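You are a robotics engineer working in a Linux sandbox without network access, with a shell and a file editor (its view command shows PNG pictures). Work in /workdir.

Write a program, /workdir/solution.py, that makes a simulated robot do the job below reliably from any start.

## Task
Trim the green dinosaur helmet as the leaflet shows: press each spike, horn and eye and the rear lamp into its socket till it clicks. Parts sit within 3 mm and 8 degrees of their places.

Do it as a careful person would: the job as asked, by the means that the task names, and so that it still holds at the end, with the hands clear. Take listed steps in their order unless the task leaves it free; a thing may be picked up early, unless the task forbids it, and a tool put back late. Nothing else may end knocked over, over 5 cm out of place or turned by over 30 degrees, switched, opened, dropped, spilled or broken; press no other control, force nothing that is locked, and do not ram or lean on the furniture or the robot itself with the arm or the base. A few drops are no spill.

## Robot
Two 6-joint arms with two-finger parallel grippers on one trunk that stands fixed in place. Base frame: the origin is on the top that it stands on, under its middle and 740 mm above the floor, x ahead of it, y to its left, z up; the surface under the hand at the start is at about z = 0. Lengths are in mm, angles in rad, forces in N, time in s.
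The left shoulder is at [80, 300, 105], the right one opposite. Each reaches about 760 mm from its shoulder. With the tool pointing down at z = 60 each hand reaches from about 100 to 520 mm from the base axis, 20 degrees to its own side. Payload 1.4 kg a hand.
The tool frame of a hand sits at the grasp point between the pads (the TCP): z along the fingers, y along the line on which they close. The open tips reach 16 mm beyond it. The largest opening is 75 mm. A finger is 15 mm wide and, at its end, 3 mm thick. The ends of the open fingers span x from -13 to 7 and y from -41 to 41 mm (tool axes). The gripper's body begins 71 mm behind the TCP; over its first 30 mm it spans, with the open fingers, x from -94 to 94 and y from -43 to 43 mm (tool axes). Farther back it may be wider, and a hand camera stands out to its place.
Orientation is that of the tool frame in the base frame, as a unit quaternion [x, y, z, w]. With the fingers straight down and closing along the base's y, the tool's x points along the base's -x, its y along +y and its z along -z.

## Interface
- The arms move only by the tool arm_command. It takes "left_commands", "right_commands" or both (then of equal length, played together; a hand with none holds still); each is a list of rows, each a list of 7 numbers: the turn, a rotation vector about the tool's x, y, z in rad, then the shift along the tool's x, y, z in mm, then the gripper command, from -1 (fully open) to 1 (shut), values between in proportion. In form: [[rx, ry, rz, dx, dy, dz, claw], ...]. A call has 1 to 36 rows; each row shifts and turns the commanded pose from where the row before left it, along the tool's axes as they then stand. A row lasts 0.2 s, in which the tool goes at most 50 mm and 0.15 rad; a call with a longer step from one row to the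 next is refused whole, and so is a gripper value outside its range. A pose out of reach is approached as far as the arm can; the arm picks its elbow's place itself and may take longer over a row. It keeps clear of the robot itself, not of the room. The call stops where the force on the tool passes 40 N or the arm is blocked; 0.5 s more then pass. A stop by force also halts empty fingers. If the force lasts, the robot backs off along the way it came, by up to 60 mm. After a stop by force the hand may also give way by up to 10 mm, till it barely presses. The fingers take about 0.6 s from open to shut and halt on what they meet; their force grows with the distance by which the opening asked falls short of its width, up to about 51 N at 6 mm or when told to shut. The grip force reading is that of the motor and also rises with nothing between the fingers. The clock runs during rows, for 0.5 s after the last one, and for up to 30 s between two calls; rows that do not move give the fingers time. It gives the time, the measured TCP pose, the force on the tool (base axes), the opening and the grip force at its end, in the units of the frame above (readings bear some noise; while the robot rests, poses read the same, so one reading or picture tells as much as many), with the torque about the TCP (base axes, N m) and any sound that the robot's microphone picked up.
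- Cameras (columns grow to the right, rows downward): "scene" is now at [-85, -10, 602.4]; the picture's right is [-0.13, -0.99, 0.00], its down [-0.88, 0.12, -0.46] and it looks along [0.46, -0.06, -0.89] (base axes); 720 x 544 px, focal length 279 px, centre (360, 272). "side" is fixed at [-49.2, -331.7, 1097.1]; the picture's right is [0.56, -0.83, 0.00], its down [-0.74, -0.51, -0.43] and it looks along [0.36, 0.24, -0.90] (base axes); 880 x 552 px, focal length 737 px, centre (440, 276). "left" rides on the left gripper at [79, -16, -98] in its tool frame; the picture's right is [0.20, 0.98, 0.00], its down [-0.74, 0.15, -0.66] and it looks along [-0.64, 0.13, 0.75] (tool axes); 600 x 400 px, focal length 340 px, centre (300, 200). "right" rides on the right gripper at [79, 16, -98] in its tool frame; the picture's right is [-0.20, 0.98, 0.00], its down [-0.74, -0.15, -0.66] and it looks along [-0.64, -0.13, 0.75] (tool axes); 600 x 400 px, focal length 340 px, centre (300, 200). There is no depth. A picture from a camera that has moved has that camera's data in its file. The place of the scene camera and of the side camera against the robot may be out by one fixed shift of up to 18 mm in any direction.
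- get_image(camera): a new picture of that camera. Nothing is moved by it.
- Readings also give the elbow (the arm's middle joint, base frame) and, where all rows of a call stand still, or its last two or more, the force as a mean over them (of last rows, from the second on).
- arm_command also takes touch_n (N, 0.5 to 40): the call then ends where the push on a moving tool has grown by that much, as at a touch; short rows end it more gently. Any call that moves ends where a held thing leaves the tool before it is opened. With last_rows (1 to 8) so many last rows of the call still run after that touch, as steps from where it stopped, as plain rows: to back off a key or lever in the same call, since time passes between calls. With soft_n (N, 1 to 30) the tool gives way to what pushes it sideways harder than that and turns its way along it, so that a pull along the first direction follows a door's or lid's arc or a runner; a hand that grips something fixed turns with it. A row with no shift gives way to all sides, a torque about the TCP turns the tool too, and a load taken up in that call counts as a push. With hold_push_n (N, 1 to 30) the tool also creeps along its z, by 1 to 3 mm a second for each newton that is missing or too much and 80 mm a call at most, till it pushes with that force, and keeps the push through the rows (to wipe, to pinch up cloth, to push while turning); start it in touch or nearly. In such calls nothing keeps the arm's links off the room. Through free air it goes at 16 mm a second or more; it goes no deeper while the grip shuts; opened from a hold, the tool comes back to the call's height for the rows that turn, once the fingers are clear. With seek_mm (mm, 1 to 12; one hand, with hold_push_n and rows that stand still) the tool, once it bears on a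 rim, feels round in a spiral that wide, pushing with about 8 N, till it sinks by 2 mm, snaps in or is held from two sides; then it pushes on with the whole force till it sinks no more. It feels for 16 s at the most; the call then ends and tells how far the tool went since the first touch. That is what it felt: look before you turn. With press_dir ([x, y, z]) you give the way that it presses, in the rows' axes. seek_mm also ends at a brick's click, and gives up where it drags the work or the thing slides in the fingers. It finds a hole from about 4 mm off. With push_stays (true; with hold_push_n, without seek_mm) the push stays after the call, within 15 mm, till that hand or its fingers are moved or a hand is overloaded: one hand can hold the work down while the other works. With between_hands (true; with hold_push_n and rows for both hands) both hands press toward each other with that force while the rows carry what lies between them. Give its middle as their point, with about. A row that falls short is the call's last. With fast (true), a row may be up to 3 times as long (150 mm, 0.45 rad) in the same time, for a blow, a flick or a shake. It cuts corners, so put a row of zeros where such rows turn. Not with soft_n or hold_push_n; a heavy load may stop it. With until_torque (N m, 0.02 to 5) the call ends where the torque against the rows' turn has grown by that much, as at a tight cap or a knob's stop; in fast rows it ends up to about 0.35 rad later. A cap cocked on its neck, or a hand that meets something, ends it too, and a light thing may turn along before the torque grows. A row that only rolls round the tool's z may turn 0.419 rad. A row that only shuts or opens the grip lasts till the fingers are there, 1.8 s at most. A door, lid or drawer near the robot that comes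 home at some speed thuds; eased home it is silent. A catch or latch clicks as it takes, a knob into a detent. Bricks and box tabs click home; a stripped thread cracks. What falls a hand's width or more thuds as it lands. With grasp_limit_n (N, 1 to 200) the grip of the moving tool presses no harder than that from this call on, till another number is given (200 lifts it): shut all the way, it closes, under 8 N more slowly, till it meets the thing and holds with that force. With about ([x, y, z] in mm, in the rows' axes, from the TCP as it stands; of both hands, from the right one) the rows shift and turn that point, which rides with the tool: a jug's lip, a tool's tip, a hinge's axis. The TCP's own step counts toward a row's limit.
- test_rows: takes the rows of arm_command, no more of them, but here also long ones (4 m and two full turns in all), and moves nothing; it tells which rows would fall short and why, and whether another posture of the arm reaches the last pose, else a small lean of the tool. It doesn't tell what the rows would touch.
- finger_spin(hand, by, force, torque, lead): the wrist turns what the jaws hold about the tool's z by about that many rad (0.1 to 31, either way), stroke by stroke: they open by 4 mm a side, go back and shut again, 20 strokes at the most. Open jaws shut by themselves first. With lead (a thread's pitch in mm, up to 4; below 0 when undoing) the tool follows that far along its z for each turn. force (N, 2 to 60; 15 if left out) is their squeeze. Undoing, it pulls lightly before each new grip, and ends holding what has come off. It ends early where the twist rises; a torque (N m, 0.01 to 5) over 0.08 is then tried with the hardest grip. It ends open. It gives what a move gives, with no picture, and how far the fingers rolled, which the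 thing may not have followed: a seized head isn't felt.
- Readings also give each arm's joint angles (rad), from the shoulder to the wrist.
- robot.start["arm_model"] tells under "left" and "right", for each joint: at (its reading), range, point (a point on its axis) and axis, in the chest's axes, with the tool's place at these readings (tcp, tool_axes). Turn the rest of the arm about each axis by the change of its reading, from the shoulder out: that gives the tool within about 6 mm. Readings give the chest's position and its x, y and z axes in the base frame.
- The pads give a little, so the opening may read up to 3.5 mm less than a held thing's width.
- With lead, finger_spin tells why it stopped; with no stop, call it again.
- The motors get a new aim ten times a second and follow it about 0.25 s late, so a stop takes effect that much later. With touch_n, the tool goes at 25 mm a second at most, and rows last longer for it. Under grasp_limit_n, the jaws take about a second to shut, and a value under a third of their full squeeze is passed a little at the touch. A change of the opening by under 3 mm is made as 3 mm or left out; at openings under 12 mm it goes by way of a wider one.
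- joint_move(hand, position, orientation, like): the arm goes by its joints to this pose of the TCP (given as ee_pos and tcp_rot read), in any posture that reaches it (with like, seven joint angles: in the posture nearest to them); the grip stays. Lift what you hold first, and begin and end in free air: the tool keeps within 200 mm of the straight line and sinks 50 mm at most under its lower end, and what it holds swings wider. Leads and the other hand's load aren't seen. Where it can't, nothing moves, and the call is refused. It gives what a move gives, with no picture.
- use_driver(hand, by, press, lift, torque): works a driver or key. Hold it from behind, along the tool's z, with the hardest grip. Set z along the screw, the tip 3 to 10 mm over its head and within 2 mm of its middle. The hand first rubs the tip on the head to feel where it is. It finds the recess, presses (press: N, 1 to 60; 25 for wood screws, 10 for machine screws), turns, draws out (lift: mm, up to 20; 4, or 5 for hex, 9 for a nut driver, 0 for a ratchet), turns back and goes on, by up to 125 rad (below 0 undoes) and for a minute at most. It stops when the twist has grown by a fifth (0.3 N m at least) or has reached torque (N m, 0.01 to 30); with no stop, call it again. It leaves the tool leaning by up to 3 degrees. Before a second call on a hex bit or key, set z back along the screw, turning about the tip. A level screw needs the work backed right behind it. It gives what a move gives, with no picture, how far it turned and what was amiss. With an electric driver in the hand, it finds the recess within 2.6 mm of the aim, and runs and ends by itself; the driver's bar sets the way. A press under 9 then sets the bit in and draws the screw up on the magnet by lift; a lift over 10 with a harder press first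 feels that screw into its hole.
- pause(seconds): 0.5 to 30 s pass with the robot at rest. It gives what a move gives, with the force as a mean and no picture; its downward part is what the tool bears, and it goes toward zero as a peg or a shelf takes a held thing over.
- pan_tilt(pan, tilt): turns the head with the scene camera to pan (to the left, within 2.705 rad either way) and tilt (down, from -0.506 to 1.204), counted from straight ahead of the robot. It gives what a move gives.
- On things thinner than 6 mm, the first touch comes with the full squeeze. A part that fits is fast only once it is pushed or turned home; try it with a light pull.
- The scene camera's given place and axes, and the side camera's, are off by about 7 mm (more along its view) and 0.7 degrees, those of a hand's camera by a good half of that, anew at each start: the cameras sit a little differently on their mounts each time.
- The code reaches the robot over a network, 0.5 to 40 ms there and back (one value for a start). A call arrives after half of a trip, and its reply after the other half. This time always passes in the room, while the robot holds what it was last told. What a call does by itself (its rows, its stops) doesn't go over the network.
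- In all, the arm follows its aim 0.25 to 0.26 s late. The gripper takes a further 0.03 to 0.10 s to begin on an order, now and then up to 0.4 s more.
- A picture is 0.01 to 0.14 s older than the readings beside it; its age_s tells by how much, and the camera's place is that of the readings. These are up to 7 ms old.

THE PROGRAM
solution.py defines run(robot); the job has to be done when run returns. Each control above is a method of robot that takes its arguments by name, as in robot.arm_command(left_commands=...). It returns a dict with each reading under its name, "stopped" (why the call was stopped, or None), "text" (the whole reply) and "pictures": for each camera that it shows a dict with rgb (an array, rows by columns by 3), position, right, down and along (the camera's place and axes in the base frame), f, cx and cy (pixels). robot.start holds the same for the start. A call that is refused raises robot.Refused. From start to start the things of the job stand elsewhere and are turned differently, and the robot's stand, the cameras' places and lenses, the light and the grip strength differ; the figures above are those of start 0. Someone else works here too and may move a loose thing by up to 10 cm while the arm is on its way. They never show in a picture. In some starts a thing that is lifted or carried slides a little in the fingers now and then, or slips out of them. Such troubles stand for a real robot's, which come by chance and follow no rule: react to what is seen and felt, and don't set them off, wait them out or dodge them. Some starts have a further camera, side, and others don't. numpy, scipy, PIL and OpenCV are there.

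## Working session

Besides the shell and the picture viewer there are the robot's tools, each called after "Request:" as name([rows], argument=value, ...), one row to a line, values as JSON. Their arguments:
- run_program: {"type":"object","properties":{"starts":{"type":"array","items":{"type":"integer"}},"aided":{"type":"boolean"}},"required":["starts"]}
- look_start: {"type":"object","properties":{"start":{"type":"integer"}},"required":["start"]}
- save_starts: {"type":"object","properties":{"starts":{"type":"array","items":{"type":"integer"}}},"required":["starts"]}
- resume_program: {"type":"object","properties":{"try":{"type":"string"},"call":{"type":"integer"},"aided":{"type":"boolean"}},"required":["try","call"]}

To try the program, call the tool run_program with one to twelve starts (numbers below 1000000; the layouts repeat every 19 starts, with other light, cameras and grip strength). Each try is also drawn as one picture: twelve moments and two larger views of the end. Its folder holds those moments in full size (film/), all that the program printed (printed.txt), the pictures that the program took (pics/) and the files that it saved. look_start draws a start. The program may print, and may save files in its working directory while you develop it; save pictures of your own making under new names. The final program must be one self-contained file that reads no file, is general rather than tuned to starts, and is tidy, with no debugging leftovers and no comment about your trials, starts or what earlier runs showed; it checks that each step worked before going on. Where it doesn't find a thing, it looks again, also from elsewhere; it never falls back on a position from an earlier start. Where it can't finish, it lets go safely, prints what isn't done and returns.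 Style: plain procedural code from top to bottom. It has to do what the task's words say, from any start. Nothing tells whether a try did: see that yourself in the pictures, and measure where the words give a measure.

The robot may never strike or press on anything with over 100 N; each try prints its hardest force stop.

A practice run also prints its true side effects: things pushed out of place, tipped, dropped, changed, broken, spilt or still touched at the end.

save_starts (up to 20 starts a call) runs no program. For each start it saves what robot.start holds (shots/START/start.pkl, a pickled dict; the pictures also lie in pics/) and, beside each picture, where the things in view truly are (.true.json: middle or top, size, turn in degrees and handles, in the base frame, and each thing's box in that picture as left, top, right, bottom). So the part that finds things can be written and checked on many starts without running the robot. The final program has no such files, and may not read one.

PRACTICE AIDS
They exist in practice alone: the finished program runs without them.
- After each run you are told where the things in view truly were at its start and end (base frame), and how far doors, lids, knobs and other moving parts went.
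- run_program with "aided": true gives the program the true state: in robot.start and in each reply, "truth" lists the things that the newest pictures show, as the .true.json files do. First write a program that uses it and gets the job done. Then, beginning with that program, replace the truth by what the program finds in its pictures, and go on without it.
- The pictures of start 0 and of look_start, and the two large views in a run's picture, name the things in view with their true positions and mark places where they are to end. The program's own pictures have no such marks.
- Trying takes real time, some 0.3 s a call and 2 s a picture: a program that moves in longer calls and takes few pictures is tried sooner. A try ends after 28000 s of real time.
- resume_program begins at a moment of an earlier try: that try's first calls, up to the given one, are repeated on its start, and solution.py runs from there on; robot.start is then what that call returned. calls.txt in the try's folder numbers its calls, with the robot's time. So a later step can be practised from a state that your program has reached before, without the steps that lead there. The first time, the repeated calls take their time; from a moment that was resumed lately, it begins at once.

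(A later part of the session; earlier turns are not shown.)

View /workdir/v/a.png

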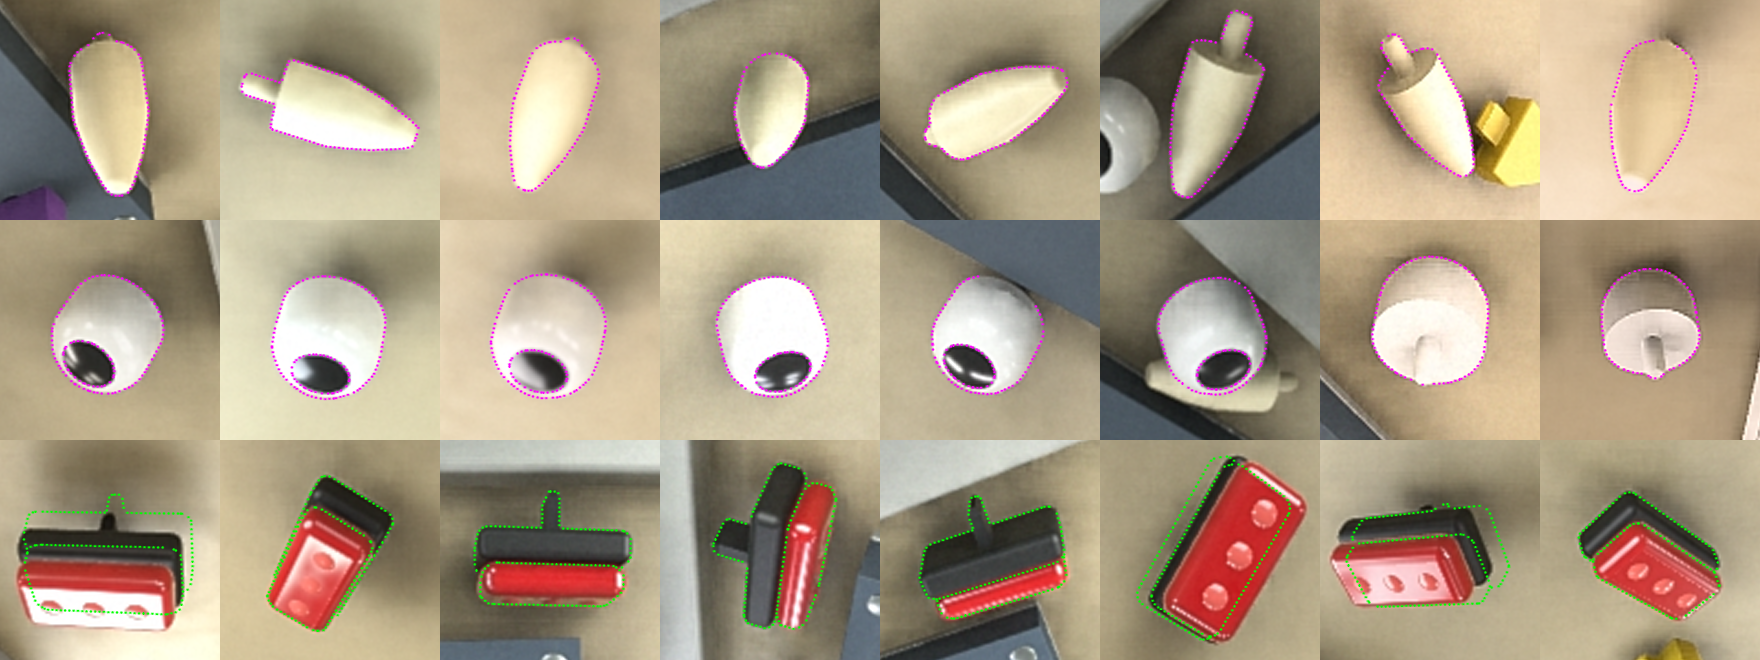

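```bash
cd /workdir; ls; ls src dev; wc -l src/*.py; cat src/s1_geometry.py src/s2_shapes.py
```

```text
__pycache__
dev
pics
runs
shots
solution.py
src
src_v1
start0
v
dev:
ana.py
ba1.py
ba2.pkl
ba2.py
ba3.pkl
ba3.py
build.sh
c1.py
c2.py
c3.pkl
c3.py
c4.py
c5.py
col.py
col2.py
e10.py
e11.py
ed.py
exp1.py
exp2.py
exp3.py
exp4.py
exp5.py
exp6.py
f1.py
f2.py
f3.py
f4.py
f5.py
fing.py
geo1.py
kin.py
lib.py
m1.py
p1.py
p2.py
p3.py
p4.py
plan1.py
plan2.py
plan3.py
r1.py
replay.py
s1.py
s2.py
shapefit.py
spy.py
t1.py
t2.py
t3.py
unw.py
vis.py
xmove.py
xutil.py

src:
s1_geometry.py
s2_shapes.py
s3_room.py
s4_motion.py
s5_plan.py
s6_views.py
s7_match.py
s8_calibrate.py
s90_fixtures.py
s91_parts.py
  164 src/s1_geometry.py
  156 src/s2_shapes.py
  102 src/s3_room.py
  229 src/s4_motion.py
  148 src/s5_plan.py
   89 src/s6_views.py
  140 src/s7_match.py
   57 src/s8_calibrate.py
  164 src/s90_fixtures.py
   60 src/s91_parts.py
 1309 total
"""Trim the dinosaur helmet: find every part, bring it into a grip that suits its socket and press it home.

Lengths are in mm and angles in rad. A pose is a 4 x 4 matrix; most helpers also take stacks of them.
"""
import itertools
from types import SimpleNamespace as Record

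import cv2
import numpy as np
from scipy.linalg import block_diag
from scipy.sparse.csgraph import shortest_path
from scipy.spatial import ConvexHull
from scipy.spatial.transform import Rotation


class Setback(Exception):
    """A step did not work; the caller looks again and tries anew."""


# ---------------------------------------------------------------- poses

EX, EY, EZ = np.eye(3)
DOWN = np.diag([-1.0, 1.0, -1.0])


def norm(v):
    return np.linalg.norm(v, axis=-1)


def unit(v):
    v = np.asarray(v, float)
    return v / np.maximum(norm(v), 1e-12)[..., None]


def skew(v):
    return np.cross(np.eye(3), np.asarray(v, float)[..., None, :])


def rot(axis, angle=1.0):
    """Rotation matrix for the rotation vector axis * angle."""
    v = np.asarray(axis, float) * np.asarray(angle, float)[..., None]
    half_turns, K = norm(v)[..., None, None] / np.pi, skew(v)
    return np.eye(3) + np.sinc(half_turns) * K + 0.5 * np.sinc(half_turns / 2) ** 2 * (K @ K)


def rotvec(R):
    return Rotation.from_matrix(R.reshape(-1, 3, 3)).as_rotvec().reshape(R.shape[:-1])


def pose(R=np.eye(3), p=(0, 0, 0)):
    p = np.asarray(p, float)
    T = np.zeros(np.broadcast_shapes(R.shape[:-2], p.shape[:-1]) + (4, 4))
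    T[..., :3, :3], T[..., :3, 3], T[..., 3, 3] = R, p, 1.0
    return T


def inv(T):
    R = np.swapaxes(T[..., :3, :3], -1, -2)
    return pose(R, -(R @ T[..., :3, 3:])[..., 0])


def apply(T, points):
    return np.asarray(points, float) @ np.swapaxes(T[..., :3, :3], -1, -2) + (
        T[..., None, :3, 3] if np.ndim(points) > 1 else T[..., :3, 3])


def frame(origin, z, x=EX):
    """Pose with its z axis along z and its x axis as near to x as can be."""
    z = unit(z)
    y = unit(np.cross(z, x))
    return pose(np.stack(np.broadcast_arrays(np.cross(y, z), y, z), -1), origin)


def shifted(T, shift):
    return pose(T[..., :3, :3], T[..., :3, 3] + shift)


def nudged(T, step):
    """T turned about its own origin by step[:3] and shifted by step[3:], both in base axes."""
    return pose(rot(step[..., :3]) @ T[..., :3, :3], T[..., :3, 3] + step[..., 3:])


def step_between(A, B):
    """The step that nudges A to B."""
    turn = rotvec(B[..., :3, :3] @ np.swapaxes(A[..., :3, :3], -1, -2))
    return np.concatenate([turn, B[..., :3, 3] - A[..., :3, 3]], -1)


def lever(offset):
    """Matrix that gives a rigid step as it is felt at a point that far away."""
    return np.block([[np.eye(3), np.zeros((3, 3))], [-skew(offset), np.eye(3)]])


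def spread(turn, shift):
    """Covariance of a step from its standard deviations."""
    return np.diag(np.r_[np.broadcast_to(turn, 3), np.broadcast_to(shift, 3)] ** 2.0)


def grid(*axes):
    return np.array(list(itertools.product(*axes)), float)


def circle(count):
    angles = np.arange(count) * 2 * np.pi / count
    return np.c_[np.cos(angles), np.sin(angles)]


# ---------------------------------------------------------------- arm kinematics

SIDES = {'left': 1.0, 'right': -1.0}
JOINT_LOW = np.array([-2.583, -1.536, 0.035, -1.536, 0.035, -2.059])
JOINT_HIGH = np.array([3.019, 2.059, 3.054, 1.536, 3.107, 2.059])
UPPER_ARM, FOREARM, FOREARM_BEND = 264.0, np.hypot(245.0, 60.0), np.arctan2(60.0, 245.0)
SHOULDER_OFFSET, WRIST_LINK, WRIST_TO_TCP = 20.0, 74.0, np.array([44.0, 0.0, 166.3])


def mounted(side):
    """An arm's chain as the robot takes it to be: its side and the pose of its foot."""
    return Record(side=side, base=pose(p=(60.0, 300.0 * side, 105.0)))


def forward(chain, q):
    """Tool pose, and the places of shoulder, elbow, wrist bend and wrist centre."""
    side, q = chain.side, np.moveaxis(np.asarray(q, float), -1, 0)
    swing = rot(EZ, -side * q[0])

    def link(length, angle):
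        return length * (np.sin(angle)[..., None] * swing[..., 0] + np.cos(angle)[..., None] * EZ)

    pitch = q[1] + q[2] + q[3]
    shoulder = SHOULDER_OFFSET * swing[..., 0]
    elbow = shoulder + link(UPPER_ARM, q[1])
    bend = elbow + link(FOREARM, q[1] + q[2] - FOREARM_BEND)
    wrist = bend + link(WRIST_LINK, pitch)
    R = swing @ rot(EY, pitch - np.pi) @ rot(EX, side * (q[4] - np.pi / 2)) @ rot(EZ, side * q[5]) @ DOWN
    links = np.stack([shoulder, elbow, bend, wrist], -2)
    return chain.base @ pose(R, wrist + R @ WRIST_TO_TCP), apply(chain.base, links)


def inverse(chain, T):
    """Joint angles with the elbow up for a tool pose; not a number where the arm is too short."""
    side, T = chain.side, inv(chain.base) @ T
    R = T[..., :3, :3]
    x, y, z = np.moveaxis(T[..., :3, 3] - R @ WRIST_TO_TCP, -1, 0)
    swing = np.arctan2(y, x)
    ahead = np.cos(swing) * R[..., 0, 2] + np.sin(swing) * R[..., 1, 2]
    lean = np.arcsin(np.clip(np.cos(swing) * R[..., 1, 2] - np.sin(swing) * R[..., 0, 2], -1, 1))
    pitch = (np.arctan2(ahead, R[..., 2, 2]) + 0.3) % (2 * np.pi) - 0.3
    out = np.hypot(x, y) - SHOULDER_OFFSET - WRIST_LINK * np.sin(pitch)
    up = z - WRIST_LINK * np.cos(pitch)
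    cosine = (out ** 2 + up ** 2 - UPPER_ARM ** 2 - FOREARM ** 2) / (2 * UPPER_ARM * FOREARM)
    elbow = np.arccos(np.where(abs(cosine) < 0.98, cosine, np.nan))
    lift = np.arctan2(out, up) - np.arctan2(FOREARM * np.sin(elbow), UPPER_ARM + FOREARM * np.cos(elbow))
    across = np.stack([np.cos(swing) * np.cos(pitch), np.sin(swing) * np.cos(pitch), -np.sin(pitch)], -1)
    roll = np.arctan2((across * R[..., 1]).sum(-1), (across * R[..., 0]).sum(-1))
    elbow = elbow + FOREARM_BEND
    return np.stack([-side * swing, lift, elbow, pitch - lift - elbow, np.pi / 2 + side * lean, side * roll], -1)


def jacobian(chain, q):
    """Step of the tool per rad of each joint."""
    q = np.asarray(q)[..., None, :]
    steps = step_between(forward(chain, q)[0], forward(chain, q + 1e-5 * np.eye(6))[0])
    return np.swapaxes(steps, -1, -2) / 1e-5


# ---------------------------------------------------------------- shapes
# A shape is a list of convex pieces. A flat piece (a mark) is only seen; a solid one also stands in the way.

AROUND = unit(np.delete(grid(*[(-1, 0, 1)] * 3), 13, 0))


def solid(points, paint=None):
    hull = ConvexHull(points)
    a, b, c = hull.points[hull.simplices].transpose(1, 0, 2)
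    normals = hull.equations[np.argsort(-norm(np.cross(b - a, c - a))), :3]
    normals = np.r_[normals, AROUND]
    normals = normals[np.unique(np.round(normals * 3.4), axis=0, return_index=True)[1]]
    face, corner = np.nonzero(hull.neighbors > np.arange(len(a))[:, None])
    ends = hull.simplices[face[:, None], (corner[:, None] + (1, 2)) % 3]
    points = hull.points[hull.vertices]
    return Record(points=points, paint=paint, facing=None, normals=normals, reach=(points @ normals.T).max(0),
                  edges=hull.points[ends], faces=hull.equations[np.c_[face, hull.neighbors[face, corner]]])


def mark(T, outline, paint):
    points = apply(T, np.c_[outline, np.zeros(len(outline))])
    return Record(points=points, paint=paint, facing=T[:3, 2], edges=np.stack([points, np.roll(points, 1, 0)], 1))


def rounded(half_x, half_y, radius):
    """Outline of a rectangle with round corners."""
    rim = circle(16) @ rot(EZ, np.pi / 16)[:2, :2]
    return np.sign(rim) * (half_x - radius, half_y - radius) + rim * radius * 1.02


def stack(*layers):
    """Corners of a body from its outlines at several heights."""
    return np.vstack([np.c_[outline, np.full(len(outline), z)] for outline, z in layers])


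def turned(*profile):
    return stack(*[(circle(24) * radius, z) for radius, z in profile])


def box(low, high):
    return grid(*zip(low, high))


def solids(shape):
    return [piece for piece in shape if piece.facing is None]


def corners(shape):
    return np.vstack([piece.points for piece in solids(shape)])


def body(shape, T, cov=None, **more):
    return Record(shape=shape, T=T, cov=cov, **more)


# A part's origin is the middle of its foot, its peg points along -z and x is to lie along the crest.
PEG = 11.0


def tab(paint):
    return solid(stack((rounded(5.0, 2.0, 0.01), 0), (rounded(5.0, 2.0, 0.01), 1 - PEG),
                       (rounded(4.2, 1.2, 0.01), -PEG)), paint)


def peg(paint):
    return solid(turned((3.0, 0), (3.0, 1 - PEG), (2.2, -PEG)), paint)


def spike_shape(height, paint):
    tip = circle(12)[:7] * 3.4 + (0, height - 3.4)
    outline = np.r_[[(13.3, 0), (-13.3, 0), (14.0, 0.36 * height), (-14.0, 0.36 * height)], tip]
    return [solid(stack((outline, -6.0), (outline, 6.0))[:, [0, 2, 1]], paint), tab(paint)]


def spike_kind(name, height, paint):
    shoulder = 0.36 * height
    face = grid(np.arange(-12, 13, 2), np.arange(1, height, 2))
    face = face[abs(face[:, 0]) < 3 + 11 * (height - face[:, 1]) / (height - shoulder)]
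    edge = grid(np.arange(-5, 6, 2), shoulder + np.arange(-4, 3, 2))
    rests = [rot(EX, np.pi / 2), rot(EY, np.pi / 2 + np.arctan2(10.8, height - shoulder - 2)), rot(EY, np.pi / 2)]
    return Record(name=name, paint=paint, height=height, shape=spike_shape(height, paint), round=False, rests=rests,
                  pinches=[(EY, 12.0, face), (EX, 28.0, edge)])


def horn_kind():
    shape = [solid(turned((9.0, 0), (9.5, 12), (7.6, 24), (3.6, 37.5), (2.0, 39)), 'cream'), peg('cream')]
    rests = [np.eye(3)] + [rot(EY, np.radians(tilt)) for tilt in (68, 90, 102)]
    return Record(name='horn', paint='cream', height=39.0, shape=shape, round=True, rests=rests,
                  pinches=[(EY, 19.0, grid((-1, 1), np.arange(3, 16, 2)))])


def eye_kind():
    shape = [solid(turned((12.6, 0), (13.5, 9), (13.0, 13), (10.5, 17.5), (6.5, 20)), 'white'), peg('white'),
             mark(pose(p=(0, 0, 19.8)), circle(24) * 7.0, 'black')]
    rests = [rot(EY, np.radians(tilt)) for tilt in (0, 47, 87, 99, 180)]
    return Record(name='eye', paint='white', height=20.0, shape=shape, round=True, rests=rests,
                  pinches=[(EY, 27.0, grid((-1, 1), np.arange(3, 14, 2)))])


def lamp_kind():
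    shape = [solid(stack((rounded(11, 21, 3), 0), (rounded(11, 21, 3), 7)), 'black'),
             solid(stack((rounded(10.5, 20.5, 4), 7), (rounded(10.5, 20.5, 4), 15), (rounded(9, 19, 3), 17)), 'red'),
             tab('black')]
    rests = [np.eye(3), rot(EX, np.radians(28)), rot(EY, np.pi / 2), rot(EX, np.pi / 2), rot(EX, np.pi)]
    return Record(name='lamp', paint='red', height=18.0, shape=shape, round=False, rests=rests,
                  pinches=[(EY, 42.0, grid(np.arange(-7, 8, 2), np.arange(1, 14, 2))),
                           (EX, 22.0, grid(np.arange(-9, 10, 2), np.arange(1, 14, 2)))])


TALL, MEDIUM = spike_kind('tall spike', 41.0, 'purple'), spike_kind('medium spike', 33.0, 'orange')
SMALL = spike_kind('small spike', 26.0, 'yellow')
HORN, EYE, LAMP = horn_kind(), eye_kind(), lamp_kind()
KINDS = [TALL, MEDIUM, SMALL, HORN, EYE, LAMP]

# The helmet's origin is on the table under its middle; its teeth are at -x. The steps are in the leaflet's order.
SHELL_AXES, SHELL_MIDDLE = np.array([116.8, 94.8, 112.9]), np.array([0.0, 0.0, 26.9])
CREST = [pose(rot(EY, tilt), (x, 0, z)) for x, z, tilt in [
    (-81.32, 109.86, -0.75), (-55.67, 127.61, -0.48), (-26.03, 138.2, -0.21), (5.54, 140.88, 0.04),
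    (36.73, 135.44, 0.30), (65.26, 122.27, 0.57), (91.75, 99.3, 0.87)]]
STEPS = ([(TALL, CREST[2]), (TALL, CREST[3]), (MEDIUM, CREST[1]), (MEDIUM, CREST[4]),
          (SMALL, CREST[0]), (SMALL, CREST[5])]
         + [(HORN, frame((-35.35, 46.75 * side, 120.87), (-0.35, 0.69 * side, 1))) for side in (1, -1)]
         + [(EYE, frame((-84.21, 41.53 * side, 90.33), (-1.26, 0.91 * side, 1))) for side in (1, -1)]
         + [(LAMP, CREST[6])])
VENTS = [((22.43, 54.72, 115.29), (0.180, 0.652, 0.737), (-0.966, 0.258, 0.007), 22.99),
         ((70.98, 35.75, 105.20), (0.590, 0.430, 0.683), (0.600, -0.799, -0.015), 12.17),
         ((-20.39, 79.11, 83.73), (-0.152, 0.882, 0.445), (-0.985, -0.171, 0.0), 24.82),
         ((48.98, 73.96, 76.66), (0.371, 0.839, 0.398), (-0.915, 0.403, 0.0), 24.96)]


def helmet_shape():
    rings = [(np.cos(a) * circle(72) * SHELL_AXES[:2], np.sin(a) * SHELL_AXES[2])
             for a in np.radians(np.arange(5, 90, 5))]
    rim = circle(36) * (SHELL_AXES[:2] + 1.5)
    shape = [solid(stack(*rings) + SHELL_MIDDLE, 'green'), solid(stack((rim, 14), (rim, 40)))]
    shape += [mark(T, circle(16) * 4.13 if kind.round else rounded(6.37, 3.07, 0.5), 'socket') for kind, T in STEPS]
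    for (middle, normal, along, length), side in itertools.product(VENTS, (1, -1)):
        T = frame(*np.array([middle, normal, along]) * (1, side, 1))
        shape.append(mark(T, rounded(length, 4.75, 3.6), 'vent'))
    return shape


HELMET = helmet_shape()
JIG = [solid(box((-137.8, -118.1, 0), (137.8, 118.1, 14.5)))]
JIG += [solid(turned((10, 0), (10, 36)) + (x, y, 0)) for x, y in grid((-90, 90), (-75, 75))]
TRAY_TOP, TRAY_HALF, TRAY_HOLES = 18.0, (69.8, 104.7), grid((-37.5, 37.5), (-70, 0, 70))
TRAY = [solid(box((-69.8, -104.7, 0), (69.8, 104.7, TRAY_TOP)), 'blue')]
LEAFLET_FACE, LEAFLET_HALF = pose(rot(EY, -1.095), (-28.5, 0, 133)), (149.5, 210.0)
LEAFLET = [solid(apply(LEAFLET_FACE, box((-149.5, -210, -3), (149.5, 210, 0))), 'paper'),
           solid([(x, y, z) for x, z in ((-85, 0), (45, 255), (97, 0)) for y in (-205, 205)])]
ROBOT_STAND = [solid(turned((55, 0), (55, 90))), solid(np.r_[turned((30, 0)), turned((30, 560)) - (90, 0, 0)]),
               solid(turned((80, 520), (80, 680)) - (90, 0, 0))]
ROBOT_STAND += [solid(points + (60, 300 * side, 0)) for side in (1, -1)
                for points in (box((-40, -102, 0), (40, 102, 6)), turned((48, 0), (58, 135)))]
```

```bash
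cd /workdir; cat src/s3_room.py src/s4_motion.py
```

```text
# ---------------------------------------------------------------- clearance
# The arm is a set of balls (x, y, z, radius) whose radii include a safety margin.

# A finger's sections from the tip back: depth, back edge, inner face and outer face.
FINGER = np.array([(16.7, -6.9, 0.1, 2.85), (3.2, -19.0, 0.1, 5.33), (-10.7, -31.4, 0.9, 7.7),
                   (-45.0, -60.5, 3.0, 22.0), (-56.0, -84.0, 3.0, 25.0), (-66.0, -94.0, 3.0, 25.0)])
FINGER_FRONT = 4.1
GRIPPER_BALLS = np.r_[np.c_[grid((-82, -57, -32, -7), (-30, 0, 30), (-83,)), np.full(12, 18)],
                      [(-44, 0, z, 37) for z in (-115, -145, -175)],
                      [(x, 0, z, r) for x, z, r in ((5, -130, 16), (30, -122, 17), (55, -114, 20), (84, -105, 22))]]
FAR = 40.0


def finger_section(z):
    """Back edge and thickness of a finger at that depth."""
    depth, back, _, thickness = FINGER[::-1].T
    return np.interp(z, depth, back), np.interp(z, depth, thickness)


def finger_balls():
    balls = []
    for z in (15, 10, 4, -3, -12, -24, -38, -56):
        back, thickness = finger_section(z)
        radius = thickness / 2
        balls += [(x, radius, z, radius + 0.8 + (15 - z) * 0.05)
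                  for x in np.linspace(FINGER_FRONT + 1 - radius, back + radius, 3 if z > 5 else 4)]
    return np.array(balls)


FINGER_BALLS = finger_balls()


def hand_shape(opening):
    """The fingers and the palm as the hand's own camera sees them."""
    sections = [grid((back, FINGER_FRONT), (opening / 2 + inner, opening / 2 + outer), (z,))
                for z, back, inner, outer in FINGER]
    pieces = [solid(np.vstack(sections[first:last]) * (1, side, 1), paint)
              for first, last, paint in ((0, 3, 'black'), (2, 4, 'black'), (3, 6, None)) for side in (1, -1)]
    return pieces + [solid(box((-94, -70, -90), (9, 70, -60)))]


def hand_balls(side, opening):
    finger = FINGER_BALLS + (0, opening / 2, 0, 0)
    gripper = GRIPPER_BALLS.copy()
    gripper[:, 1] -= side * 0.2 * np.maximum(gripper[:, 0], 0)
    return np.r_[finger, finger * (1, -1, 1, 1), gripper]


def arm_balls(arm, q, tool_balls):
    """Middles and radii of the balls of an arm, from the tool's to those of the upper arm."""
    T, links = forward(arm, q)
    blend = [(0, 0, 0, 1), (0, 0, 0.5, 0.5)] + [(0, t, 1 - t, 0) for t in np.linspace(0, 1, 6)]
    blend += [(t, 1 - t, 0, 0) for t in (0.2, 0.42)]
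    radii = [46, 46, 46, 42, 42, 46, 52, 56, 50, 46]
    return np.concatenate([apply(T, tool_balls[:, :3]), blend @ links], -2), np.r_[tool_balls[:, 3], radii]


def clearance(middles, radii, obstacles, far=FAR, table=True):
    """Least gap between each set of balls and the table or the obstacles, up to far."""
    flat = middles.reshape(-1, 3).astype(np.float32)
    radius = np.broadcast_to(radii, middles.shape[:-1]).ravel().astype(np.float32)
    gaps = np.minimum(flat[:, 2] - radius if table else np.full(len(flat), far), far)
    x, y, z, reach = *np.ascontiguousarray(flat.T), radius + far
    for thing in obstacles:
        for piece in solids(thing.shape):
            placed = apply(thing.T, piece.points)
            low, high = placed.min(0), placed.max(0)
            near = np.flatnonzero(z - reach < high[2])
            for axis, values in enumerate((x, y)):
                near = near[abs(values[near] - (low + high)[axis] / 2) < (high - low)[axis] / 2 + reach[near]]
            if len(near):
                normals = (piece.normals @ thing.T[:3, :3].T).astype(np.float32)
                levels = (piece.reach + normals @ thing.T[:3, 3]).astype(np.float32)
                gaps[near] = np.minimum(gaps[near], (normals @ flat[near].T - levels[:, None]).max(0) - radius[near])
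    return gaps.reshape(middles.shape[:-1]).min(-1)


def arm_clearance(arm, q, tool_balls, obstacles, far=FAR):
    """As clearance, for an arm at these true joint angles; its hand must also keep off its own links."""
    middles, radii = arm_balls(arm, q, tool_balls)
    tips = [1, len(FINGER_BALLS) + 1, 2 * len(FINGER_BALLS) + len(GRIPPER_BALLS) - 1]
    own = norm(middles[..., tips, None, :] - middles[..., None, -7:, :]) - radii[tips, None] - radii[-7:]
    return np.minimum(clearance(middles, radii, obstacles, far), own.min((-1, -2)) - 10)


def arm_body(arm, q, margin):
    """An arm as an obstacle."""
    middles, radii = arm_balls(arm, q, hand_balls(arm.side, 75.0))
    middles, radii = np.r_[middles, [arm.base[:3, 3]]], np.r_[radii, 50.0] + margin
    skin = middles[:, None] + radii[:, None, None] * AROUND
    groups = [skin[:-18], skin[-18:-15], skin[-15:-11], skin[-11:-8], skin[-9:-3], skin[-4:]]
    return body([solid(group.reshape(-1, 3)) for group in groups], np.eye(4))


def surroundings(cell, without=None):
    return [thing for thing in cell.fixtures + cell.parts if thing is not without and thing.T is not None]


def other_arm(cell, arm):
    return cell.arms[arm is cell.arms[0]]


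# ---------------------------------------------------------------- the arms as they truly stand
# arm.q is the reading and arm.aim what the motors were told. arm.errors holds the joints' offsets, the step of the
# camera on its mount, the joints' sag and the step of the arm's foot. A close picture may shift arm.base further,
# which then holds until the arm travels on.

PARK = np.array([-0.6, -0.35, 1.55, 1.0, np.pi / 2, 0.0])
JOINT_LEVERS = np.array([420.0, 440.0, 360.0, 260.0, 190.0, 130.0])
FRICTION_LAG = np.radians([0.25, 0.6, 0.55, 0.55, 0.45, 0.35])
ERRORS_USUAL = np.r_[np.zeros(12), 0, 0.0006, 0.002, 0.011, 0.008, 0, np.zeros(6)]
ERRORS_SPREAD = np.r_[0.012, [0.025] * 2, [0.035] * 3, [0.0035] * 3, 4, 3, 5, 1e-6, 0.0004, 0.001, [0.004] * 3,
                      [0.005] * 3, 7, 5, 4]
ROOM = 16.0


def new_arm(name, reply):
    arm = Record(name=name, side=SIDES[name], base=mounted(SIDES[name]).base, aim=None, claw=-1.0, way_up=EZ,
                 errors=ERRORS_USUAL, errors_cov=np.diag(ERRORS_SPREAD ** 2), sights=[], held=None)
    take_reading(arm, reply)
    return arm


def take_reading(arm, reply):
    """The tool's pose reads more steadily than the joints do, so it is used to sharpen them."""
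    q, chain = np.delete(np.array(reply[arm.name + '_joint angles'], float), 2), mounted(arm.side)
    read = pose(Rotation.from_quat(reply[arm.name + '_tcp_rot']).as_matrix(), reply[arm.name + '_ee_pos'])
    scale = np.repeat((1.0, 0.01), 3)
    slopes = np.r_[scale[:, None] * jacobian(chain, q), np.eye(6)]
    arm.q = q + np.linalg.pinv(slopes)[:, :6] @ (scale * step_between(forward(chain, q)[0], read))
    arm.opening = reply[arm.name + '_grip_width']


def gravity_torques(side, q):
    """Rough torque of the arm's own weight about each joint, in N m."""
    T, links = forward(mounted(side), q)
    shoulder, elbow, bend, wrist = np.moveaxis(links, -2, 0)
    masses = [(1.3, (shoulder + elbow) / 2), (1.3, (elbow + bend) / 2), (0.7, (bend + wrist) / 2),
              (0.7, apply(T, (-40, 0, -100)))]
    swing = rot(EZ, -side * q[..., 0])
    lean_axis = side * (swing @ rot(EY, q[..., 1:4].sum(-1) - np.pi))[..., 0]
    joints = [(shoulder, swing[..., 1], 0), (elbow, swing[..., 1], 1), (bend, swing[..., 1], 2),
              (wrist, lean_axis, 3), (wrist, -side * T[..., :3, 2], 3)]
    torques = [sum(0.00981 * mass * (np.cross(middle - point, -EZ) * axis).sum(-1) for mass, middle in masses[first:])
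               for point, axis, first in joints]
    return np.stack([0 * torques[0]] + torques, -1)


def joint_errors(side, q, errors):
    return errors[..., :6] + errors[..., 12:18] * gravity_torques(side, q)


def calibrated_base(side, errors):
    return nudged(mounted(side).base, errors[..., 18:])


def true_joints(arm):
    return arm.q + joint_errors(arm.side, arm.q, arm.errors)


def tool_pose(arm):
    return forward(arm, true_joints(arm))[0]


def readings_for(arm, q):
    return q - joint_errors(arm.side, q - arm.errors[:6], arm.errors)


def joint_margin(arm, q):
    q = readings_for(arm, q)
    return np.nan_to_num(np.minimum(q - JOINT_LOW, JOINT_HIGH - q).min(-1), nan=-1.0)


def joints_for(arm, T):
    """True joint angles for a tool pose, kept within the joints' ranges."""
    q = inverse(arm, T)
    errors = q - readings_for(arm, q)
    return np.clip(q, JOINT_LOW + errors + 0.012, JOINT_HIGH + errors - 0.012)


def tool_balls(arm):
    """The balls of the hand as it is now, with what it holds."""
    balls = hand_balls(arm.side, arm.opening)
    if arm.held is None:
        return balls
    points = apply(arm.in_hand, arm.held.kind.probes)
    return np.r_[balls, np.c_[points, np.full(len(points), 1.0)]]


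# ---------------------------------------------------------------- moving

def note(cell, reply):
    for arm in cell.arms:
        take_reading(arm, reply)
    cell.clicked = cell.clicked or 'snap' in reply['text'] or 'click' in reply['text']
    return reply


def take_up(cell, arm):
    """Make the motors' aim known by aiming at where the arm is."""
    q = np.clip(arm.q, JOINT_LOW + 0.01, JOINT_HIGH - 0.01)
    T = forward(mounted(arm.side), q)[0]
    note(cell, cell.robot.joint_move(hand=arm.name, position=T[:3, 3].tolist(), like=np.insert(q, 2, 0).tolist(),
                                     orientation=Rotation.from_matrix(T[:3, :3]).as_quat().tolist()))
    arm.aim = q


def send(cell, arm, aims, **options):
    """Lead the motors through these joint aims, one a row; a step that is too long for a row is split."""
    if arm.aim is None:
        take_up(cell, arm)
    aims = np.r_[[arm.aim], np.clip(aims, JOINT_LOW + 0.002, JOINT_HIGH - 0.002)]
    while True:
        poses = forward(mounted(arm.side), aims)[0]
        steps = inv(poses[:-1]) @ poses[1:]
        rows = np.c_[rotvec(steps[:, :3, :3]), steps[:, :3, 3], np.full(len(steps), arm.claw)]
        long = np.flatnonzero((norm(rows[:, :3]) > 0.147) | (norm(rows[:, 3:6]) > 49))
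        if not len(long):
            break
        aims = np.insert(aims, long + 1, (aims[long] + aims[long + 1]) / 2, axis=0)
    for first in range(0, len(rows), 36):
        reply = cell.robot.arm_command(**{arm.name + '_commands': rows[first:first + 36].tolist()}, **options)
        arm.aim = None if note(cell, reply)['stopped'] else aims[:first + 37][-1]
        if reply['stopped']:
            raise Setback(f"the {arm.name} arm was stopped: {reply['stopped']}")


def in_rows(arm, path, pace):
    """Thin a dense joint path out to one point a row, with at most the given steps and gentle ends."""
    poses = forward(arm, path)[0]
    moves = step_between(poses[:-1], poses[1:])
    lengths = np.maximum(norm(moves[:, 3:]), 350 * norm(moves[:, :3])) + 1e-9
    along = np.r_[0, np.cumsum(lengths)]
    pace = np.broadcast_to(pace, along.shape).copy()
    pace[[0, -1]] = np.minimum(pace[[0, -1]], 6.0)
    pace = np.sqrt((pace ** 2 + 30 * abs(along[:, None] - along)).min(1))
    rows = np.r_[0, np.cumsum(lengths * 2 / (pace[:-1] + pace[1:]))]
    marks = np.linspace(0, rows[-1], int(rows[-1]) + 2)[1:]
    return np.stack([np.interp(marks, rows, joint) for joint in path.T], 1)


def follow(cell, arm, path, pace):
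    """Move through true joint angles, leading each joint by as much as its friction holds it back."""
    if arm.aim is None:
        take_up(cell, arm)
    pace = np.broadcast_to(pace, len(path))
    aims, reached, aim = [], arm.q, arm.aim
    for goal in in_rows(arm, np.r_[[arm.q], readings_for(arm, path)], np.r_[pace[0], pace]):
        moving = abs(goal - reached) * JOINT_LEVERS > 0.15
        aim = np.where(moving, goal + np.sign(goal - reached) * FRICTION_LAG, aim)
        reached = np.where(moving, goal, reached)
        aims.append(aim)
    send(cell, arm, aims)


def joint_line(a, b):
    return np.linspace(a, b, int(norm((b - a) * JOINT_LEVERS) / 10) + 2)[1:]


def way_out(arm, T, up, balls, obstacles):
    """Joint path from a pose straight along up till there is room all round."""
    path = joints_for(arm, shifted(T, np.arange(0, 100, 4.0)[:, None] * up))
    path = path[np.cumsum(np.isnan(path).any(1)) == 0]
    if not len(path):
        raise Setback('a pose is out of reach')
    gaps = arm_clearance(arm, path, balls, obstacles)
    usable = np.cumsum(gaps < min(gaps[0], 0.0) - 3.0) == 0
    return path[:np.argmax(np.minimum(gaps, ROOM + 4) * usable - 1e3 * ~usable) + 1]


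def way_between(cell, arm, start, goal, balls, obstacles):
    """Short joint path between two free postures, by way of raised and random ones."""
    need = min(ROOM, *arm_clearance(arm, np.array([start, goal]), balls, obstacles)) - 1.5
    ends = forward(arm, np.array([start, goal]))[0]
    raised = joints_for(arm, shifted(ends[:, None], np.array([40, 90, 160, 250])[:, None] * EZ)).reshape(-1, 6)
    folded = [np.r_[end[0], lift, PARK[2:4], end[4:]]
              for end in (start, (start + goal) / 2, goal) for lift in (-0.35, 0.1)]
    nodes = np.r_[[start, goal], raised, folded]
    for extra in (0, 40, 120):
        between = start + cell.random.uniform(0, 1, (extra, 1)) * (goal - start)
        nodes = np.r_[nodes, between + cell.random.normal((0, -0.3, 0, -0.1, 0, 0), 0.35, (extra, 6))]
        nodes = nodes[(joint_margin(arm, nodes) > 0.01) | (np.arange(len(nodes)) < 2)]
        nodes = nodes[arm_clearance(arm, nodes, balls, obstacles) > need]
        lengths = norm((nodes[:, None] - nodes) * JOINT_LEVERS) + 30
        checked = set()
        for _ in range(150):
            previous = shortest_path(lengths, indices=0, return_predecessors=True)[1]
            if previous[1] < 0:
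                break
            stops = [1]
            while stops[0] != 0:
                stops.insert(0, previous[stops[0]])
            for a, b in set(zip(stops, stops[1:])) - checked:
                checked.add((a, b))
                if arm_clearance(arm, joint_line(nodes[a], nodes[b]), balls, obstacles, ROOM).min() < need:
                    lengths[a, b] = lengths[b, a] = np.inf
            if all(np.isfinite(lengths[a, b]) for a, b in zip(stops, stops[1:])):
                return np.vstack([joint_line(nodes[a], nodes[b]) for a, b in zip(stops, stops[1:])])
    raise Setback(f'no free way for the {arm.name} arm')


def obstacles_for(cell, arm):
    other = other_arm(cell, arm)
    return surroundings(cell, arm.held) + [arm_body(other, true_joints(other), 20.0)]


def travel(cell, arm, goal, up=EZ):
    """Move to a tool pose round all obstacles, leaving along arm.way_up and arriving against up."""
    obstacles, balls = obstacles_for(cell, arm), tool_balls(arm)
    leaving = way_out(arm, tool_pose(arm), arm.way_up, balls, obstacles)
    gaps = arm_clearance(arm, leaving, balls, obstacles)
    arm.base = calibrated_base(arm.side, arm.errors)
    arriving = way_out(arm, goal, up, balls, obstacles)[::-1]
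    path = np.r_[way_between(cell, arm, leaving[-1], arriving[0], balls, obstacles), arriving]
    gaps = np.r_[gaps, arm_clearance(arm, path, balls, obstacles)]
    arm.way_up = up
    follow(cell, arm, np.r_[leaving, path], np.clip(1.3 * gaps, 9.0, 42.0))


def park(cell, arm):
    if norm((true_joints(arm) - PARK) * JOINT_LEVERS) > 60:
        travel(cell, arm, forward(arm, PARK)[0])


def set_opening(cell, arm, opening):
    arm.claw = float(np.clip(1 - opening / 37.5, -1, 1))
    if arm.aim is None:
        take_up(cell, arm)
    send(cell, arm, [arm.aim])
```

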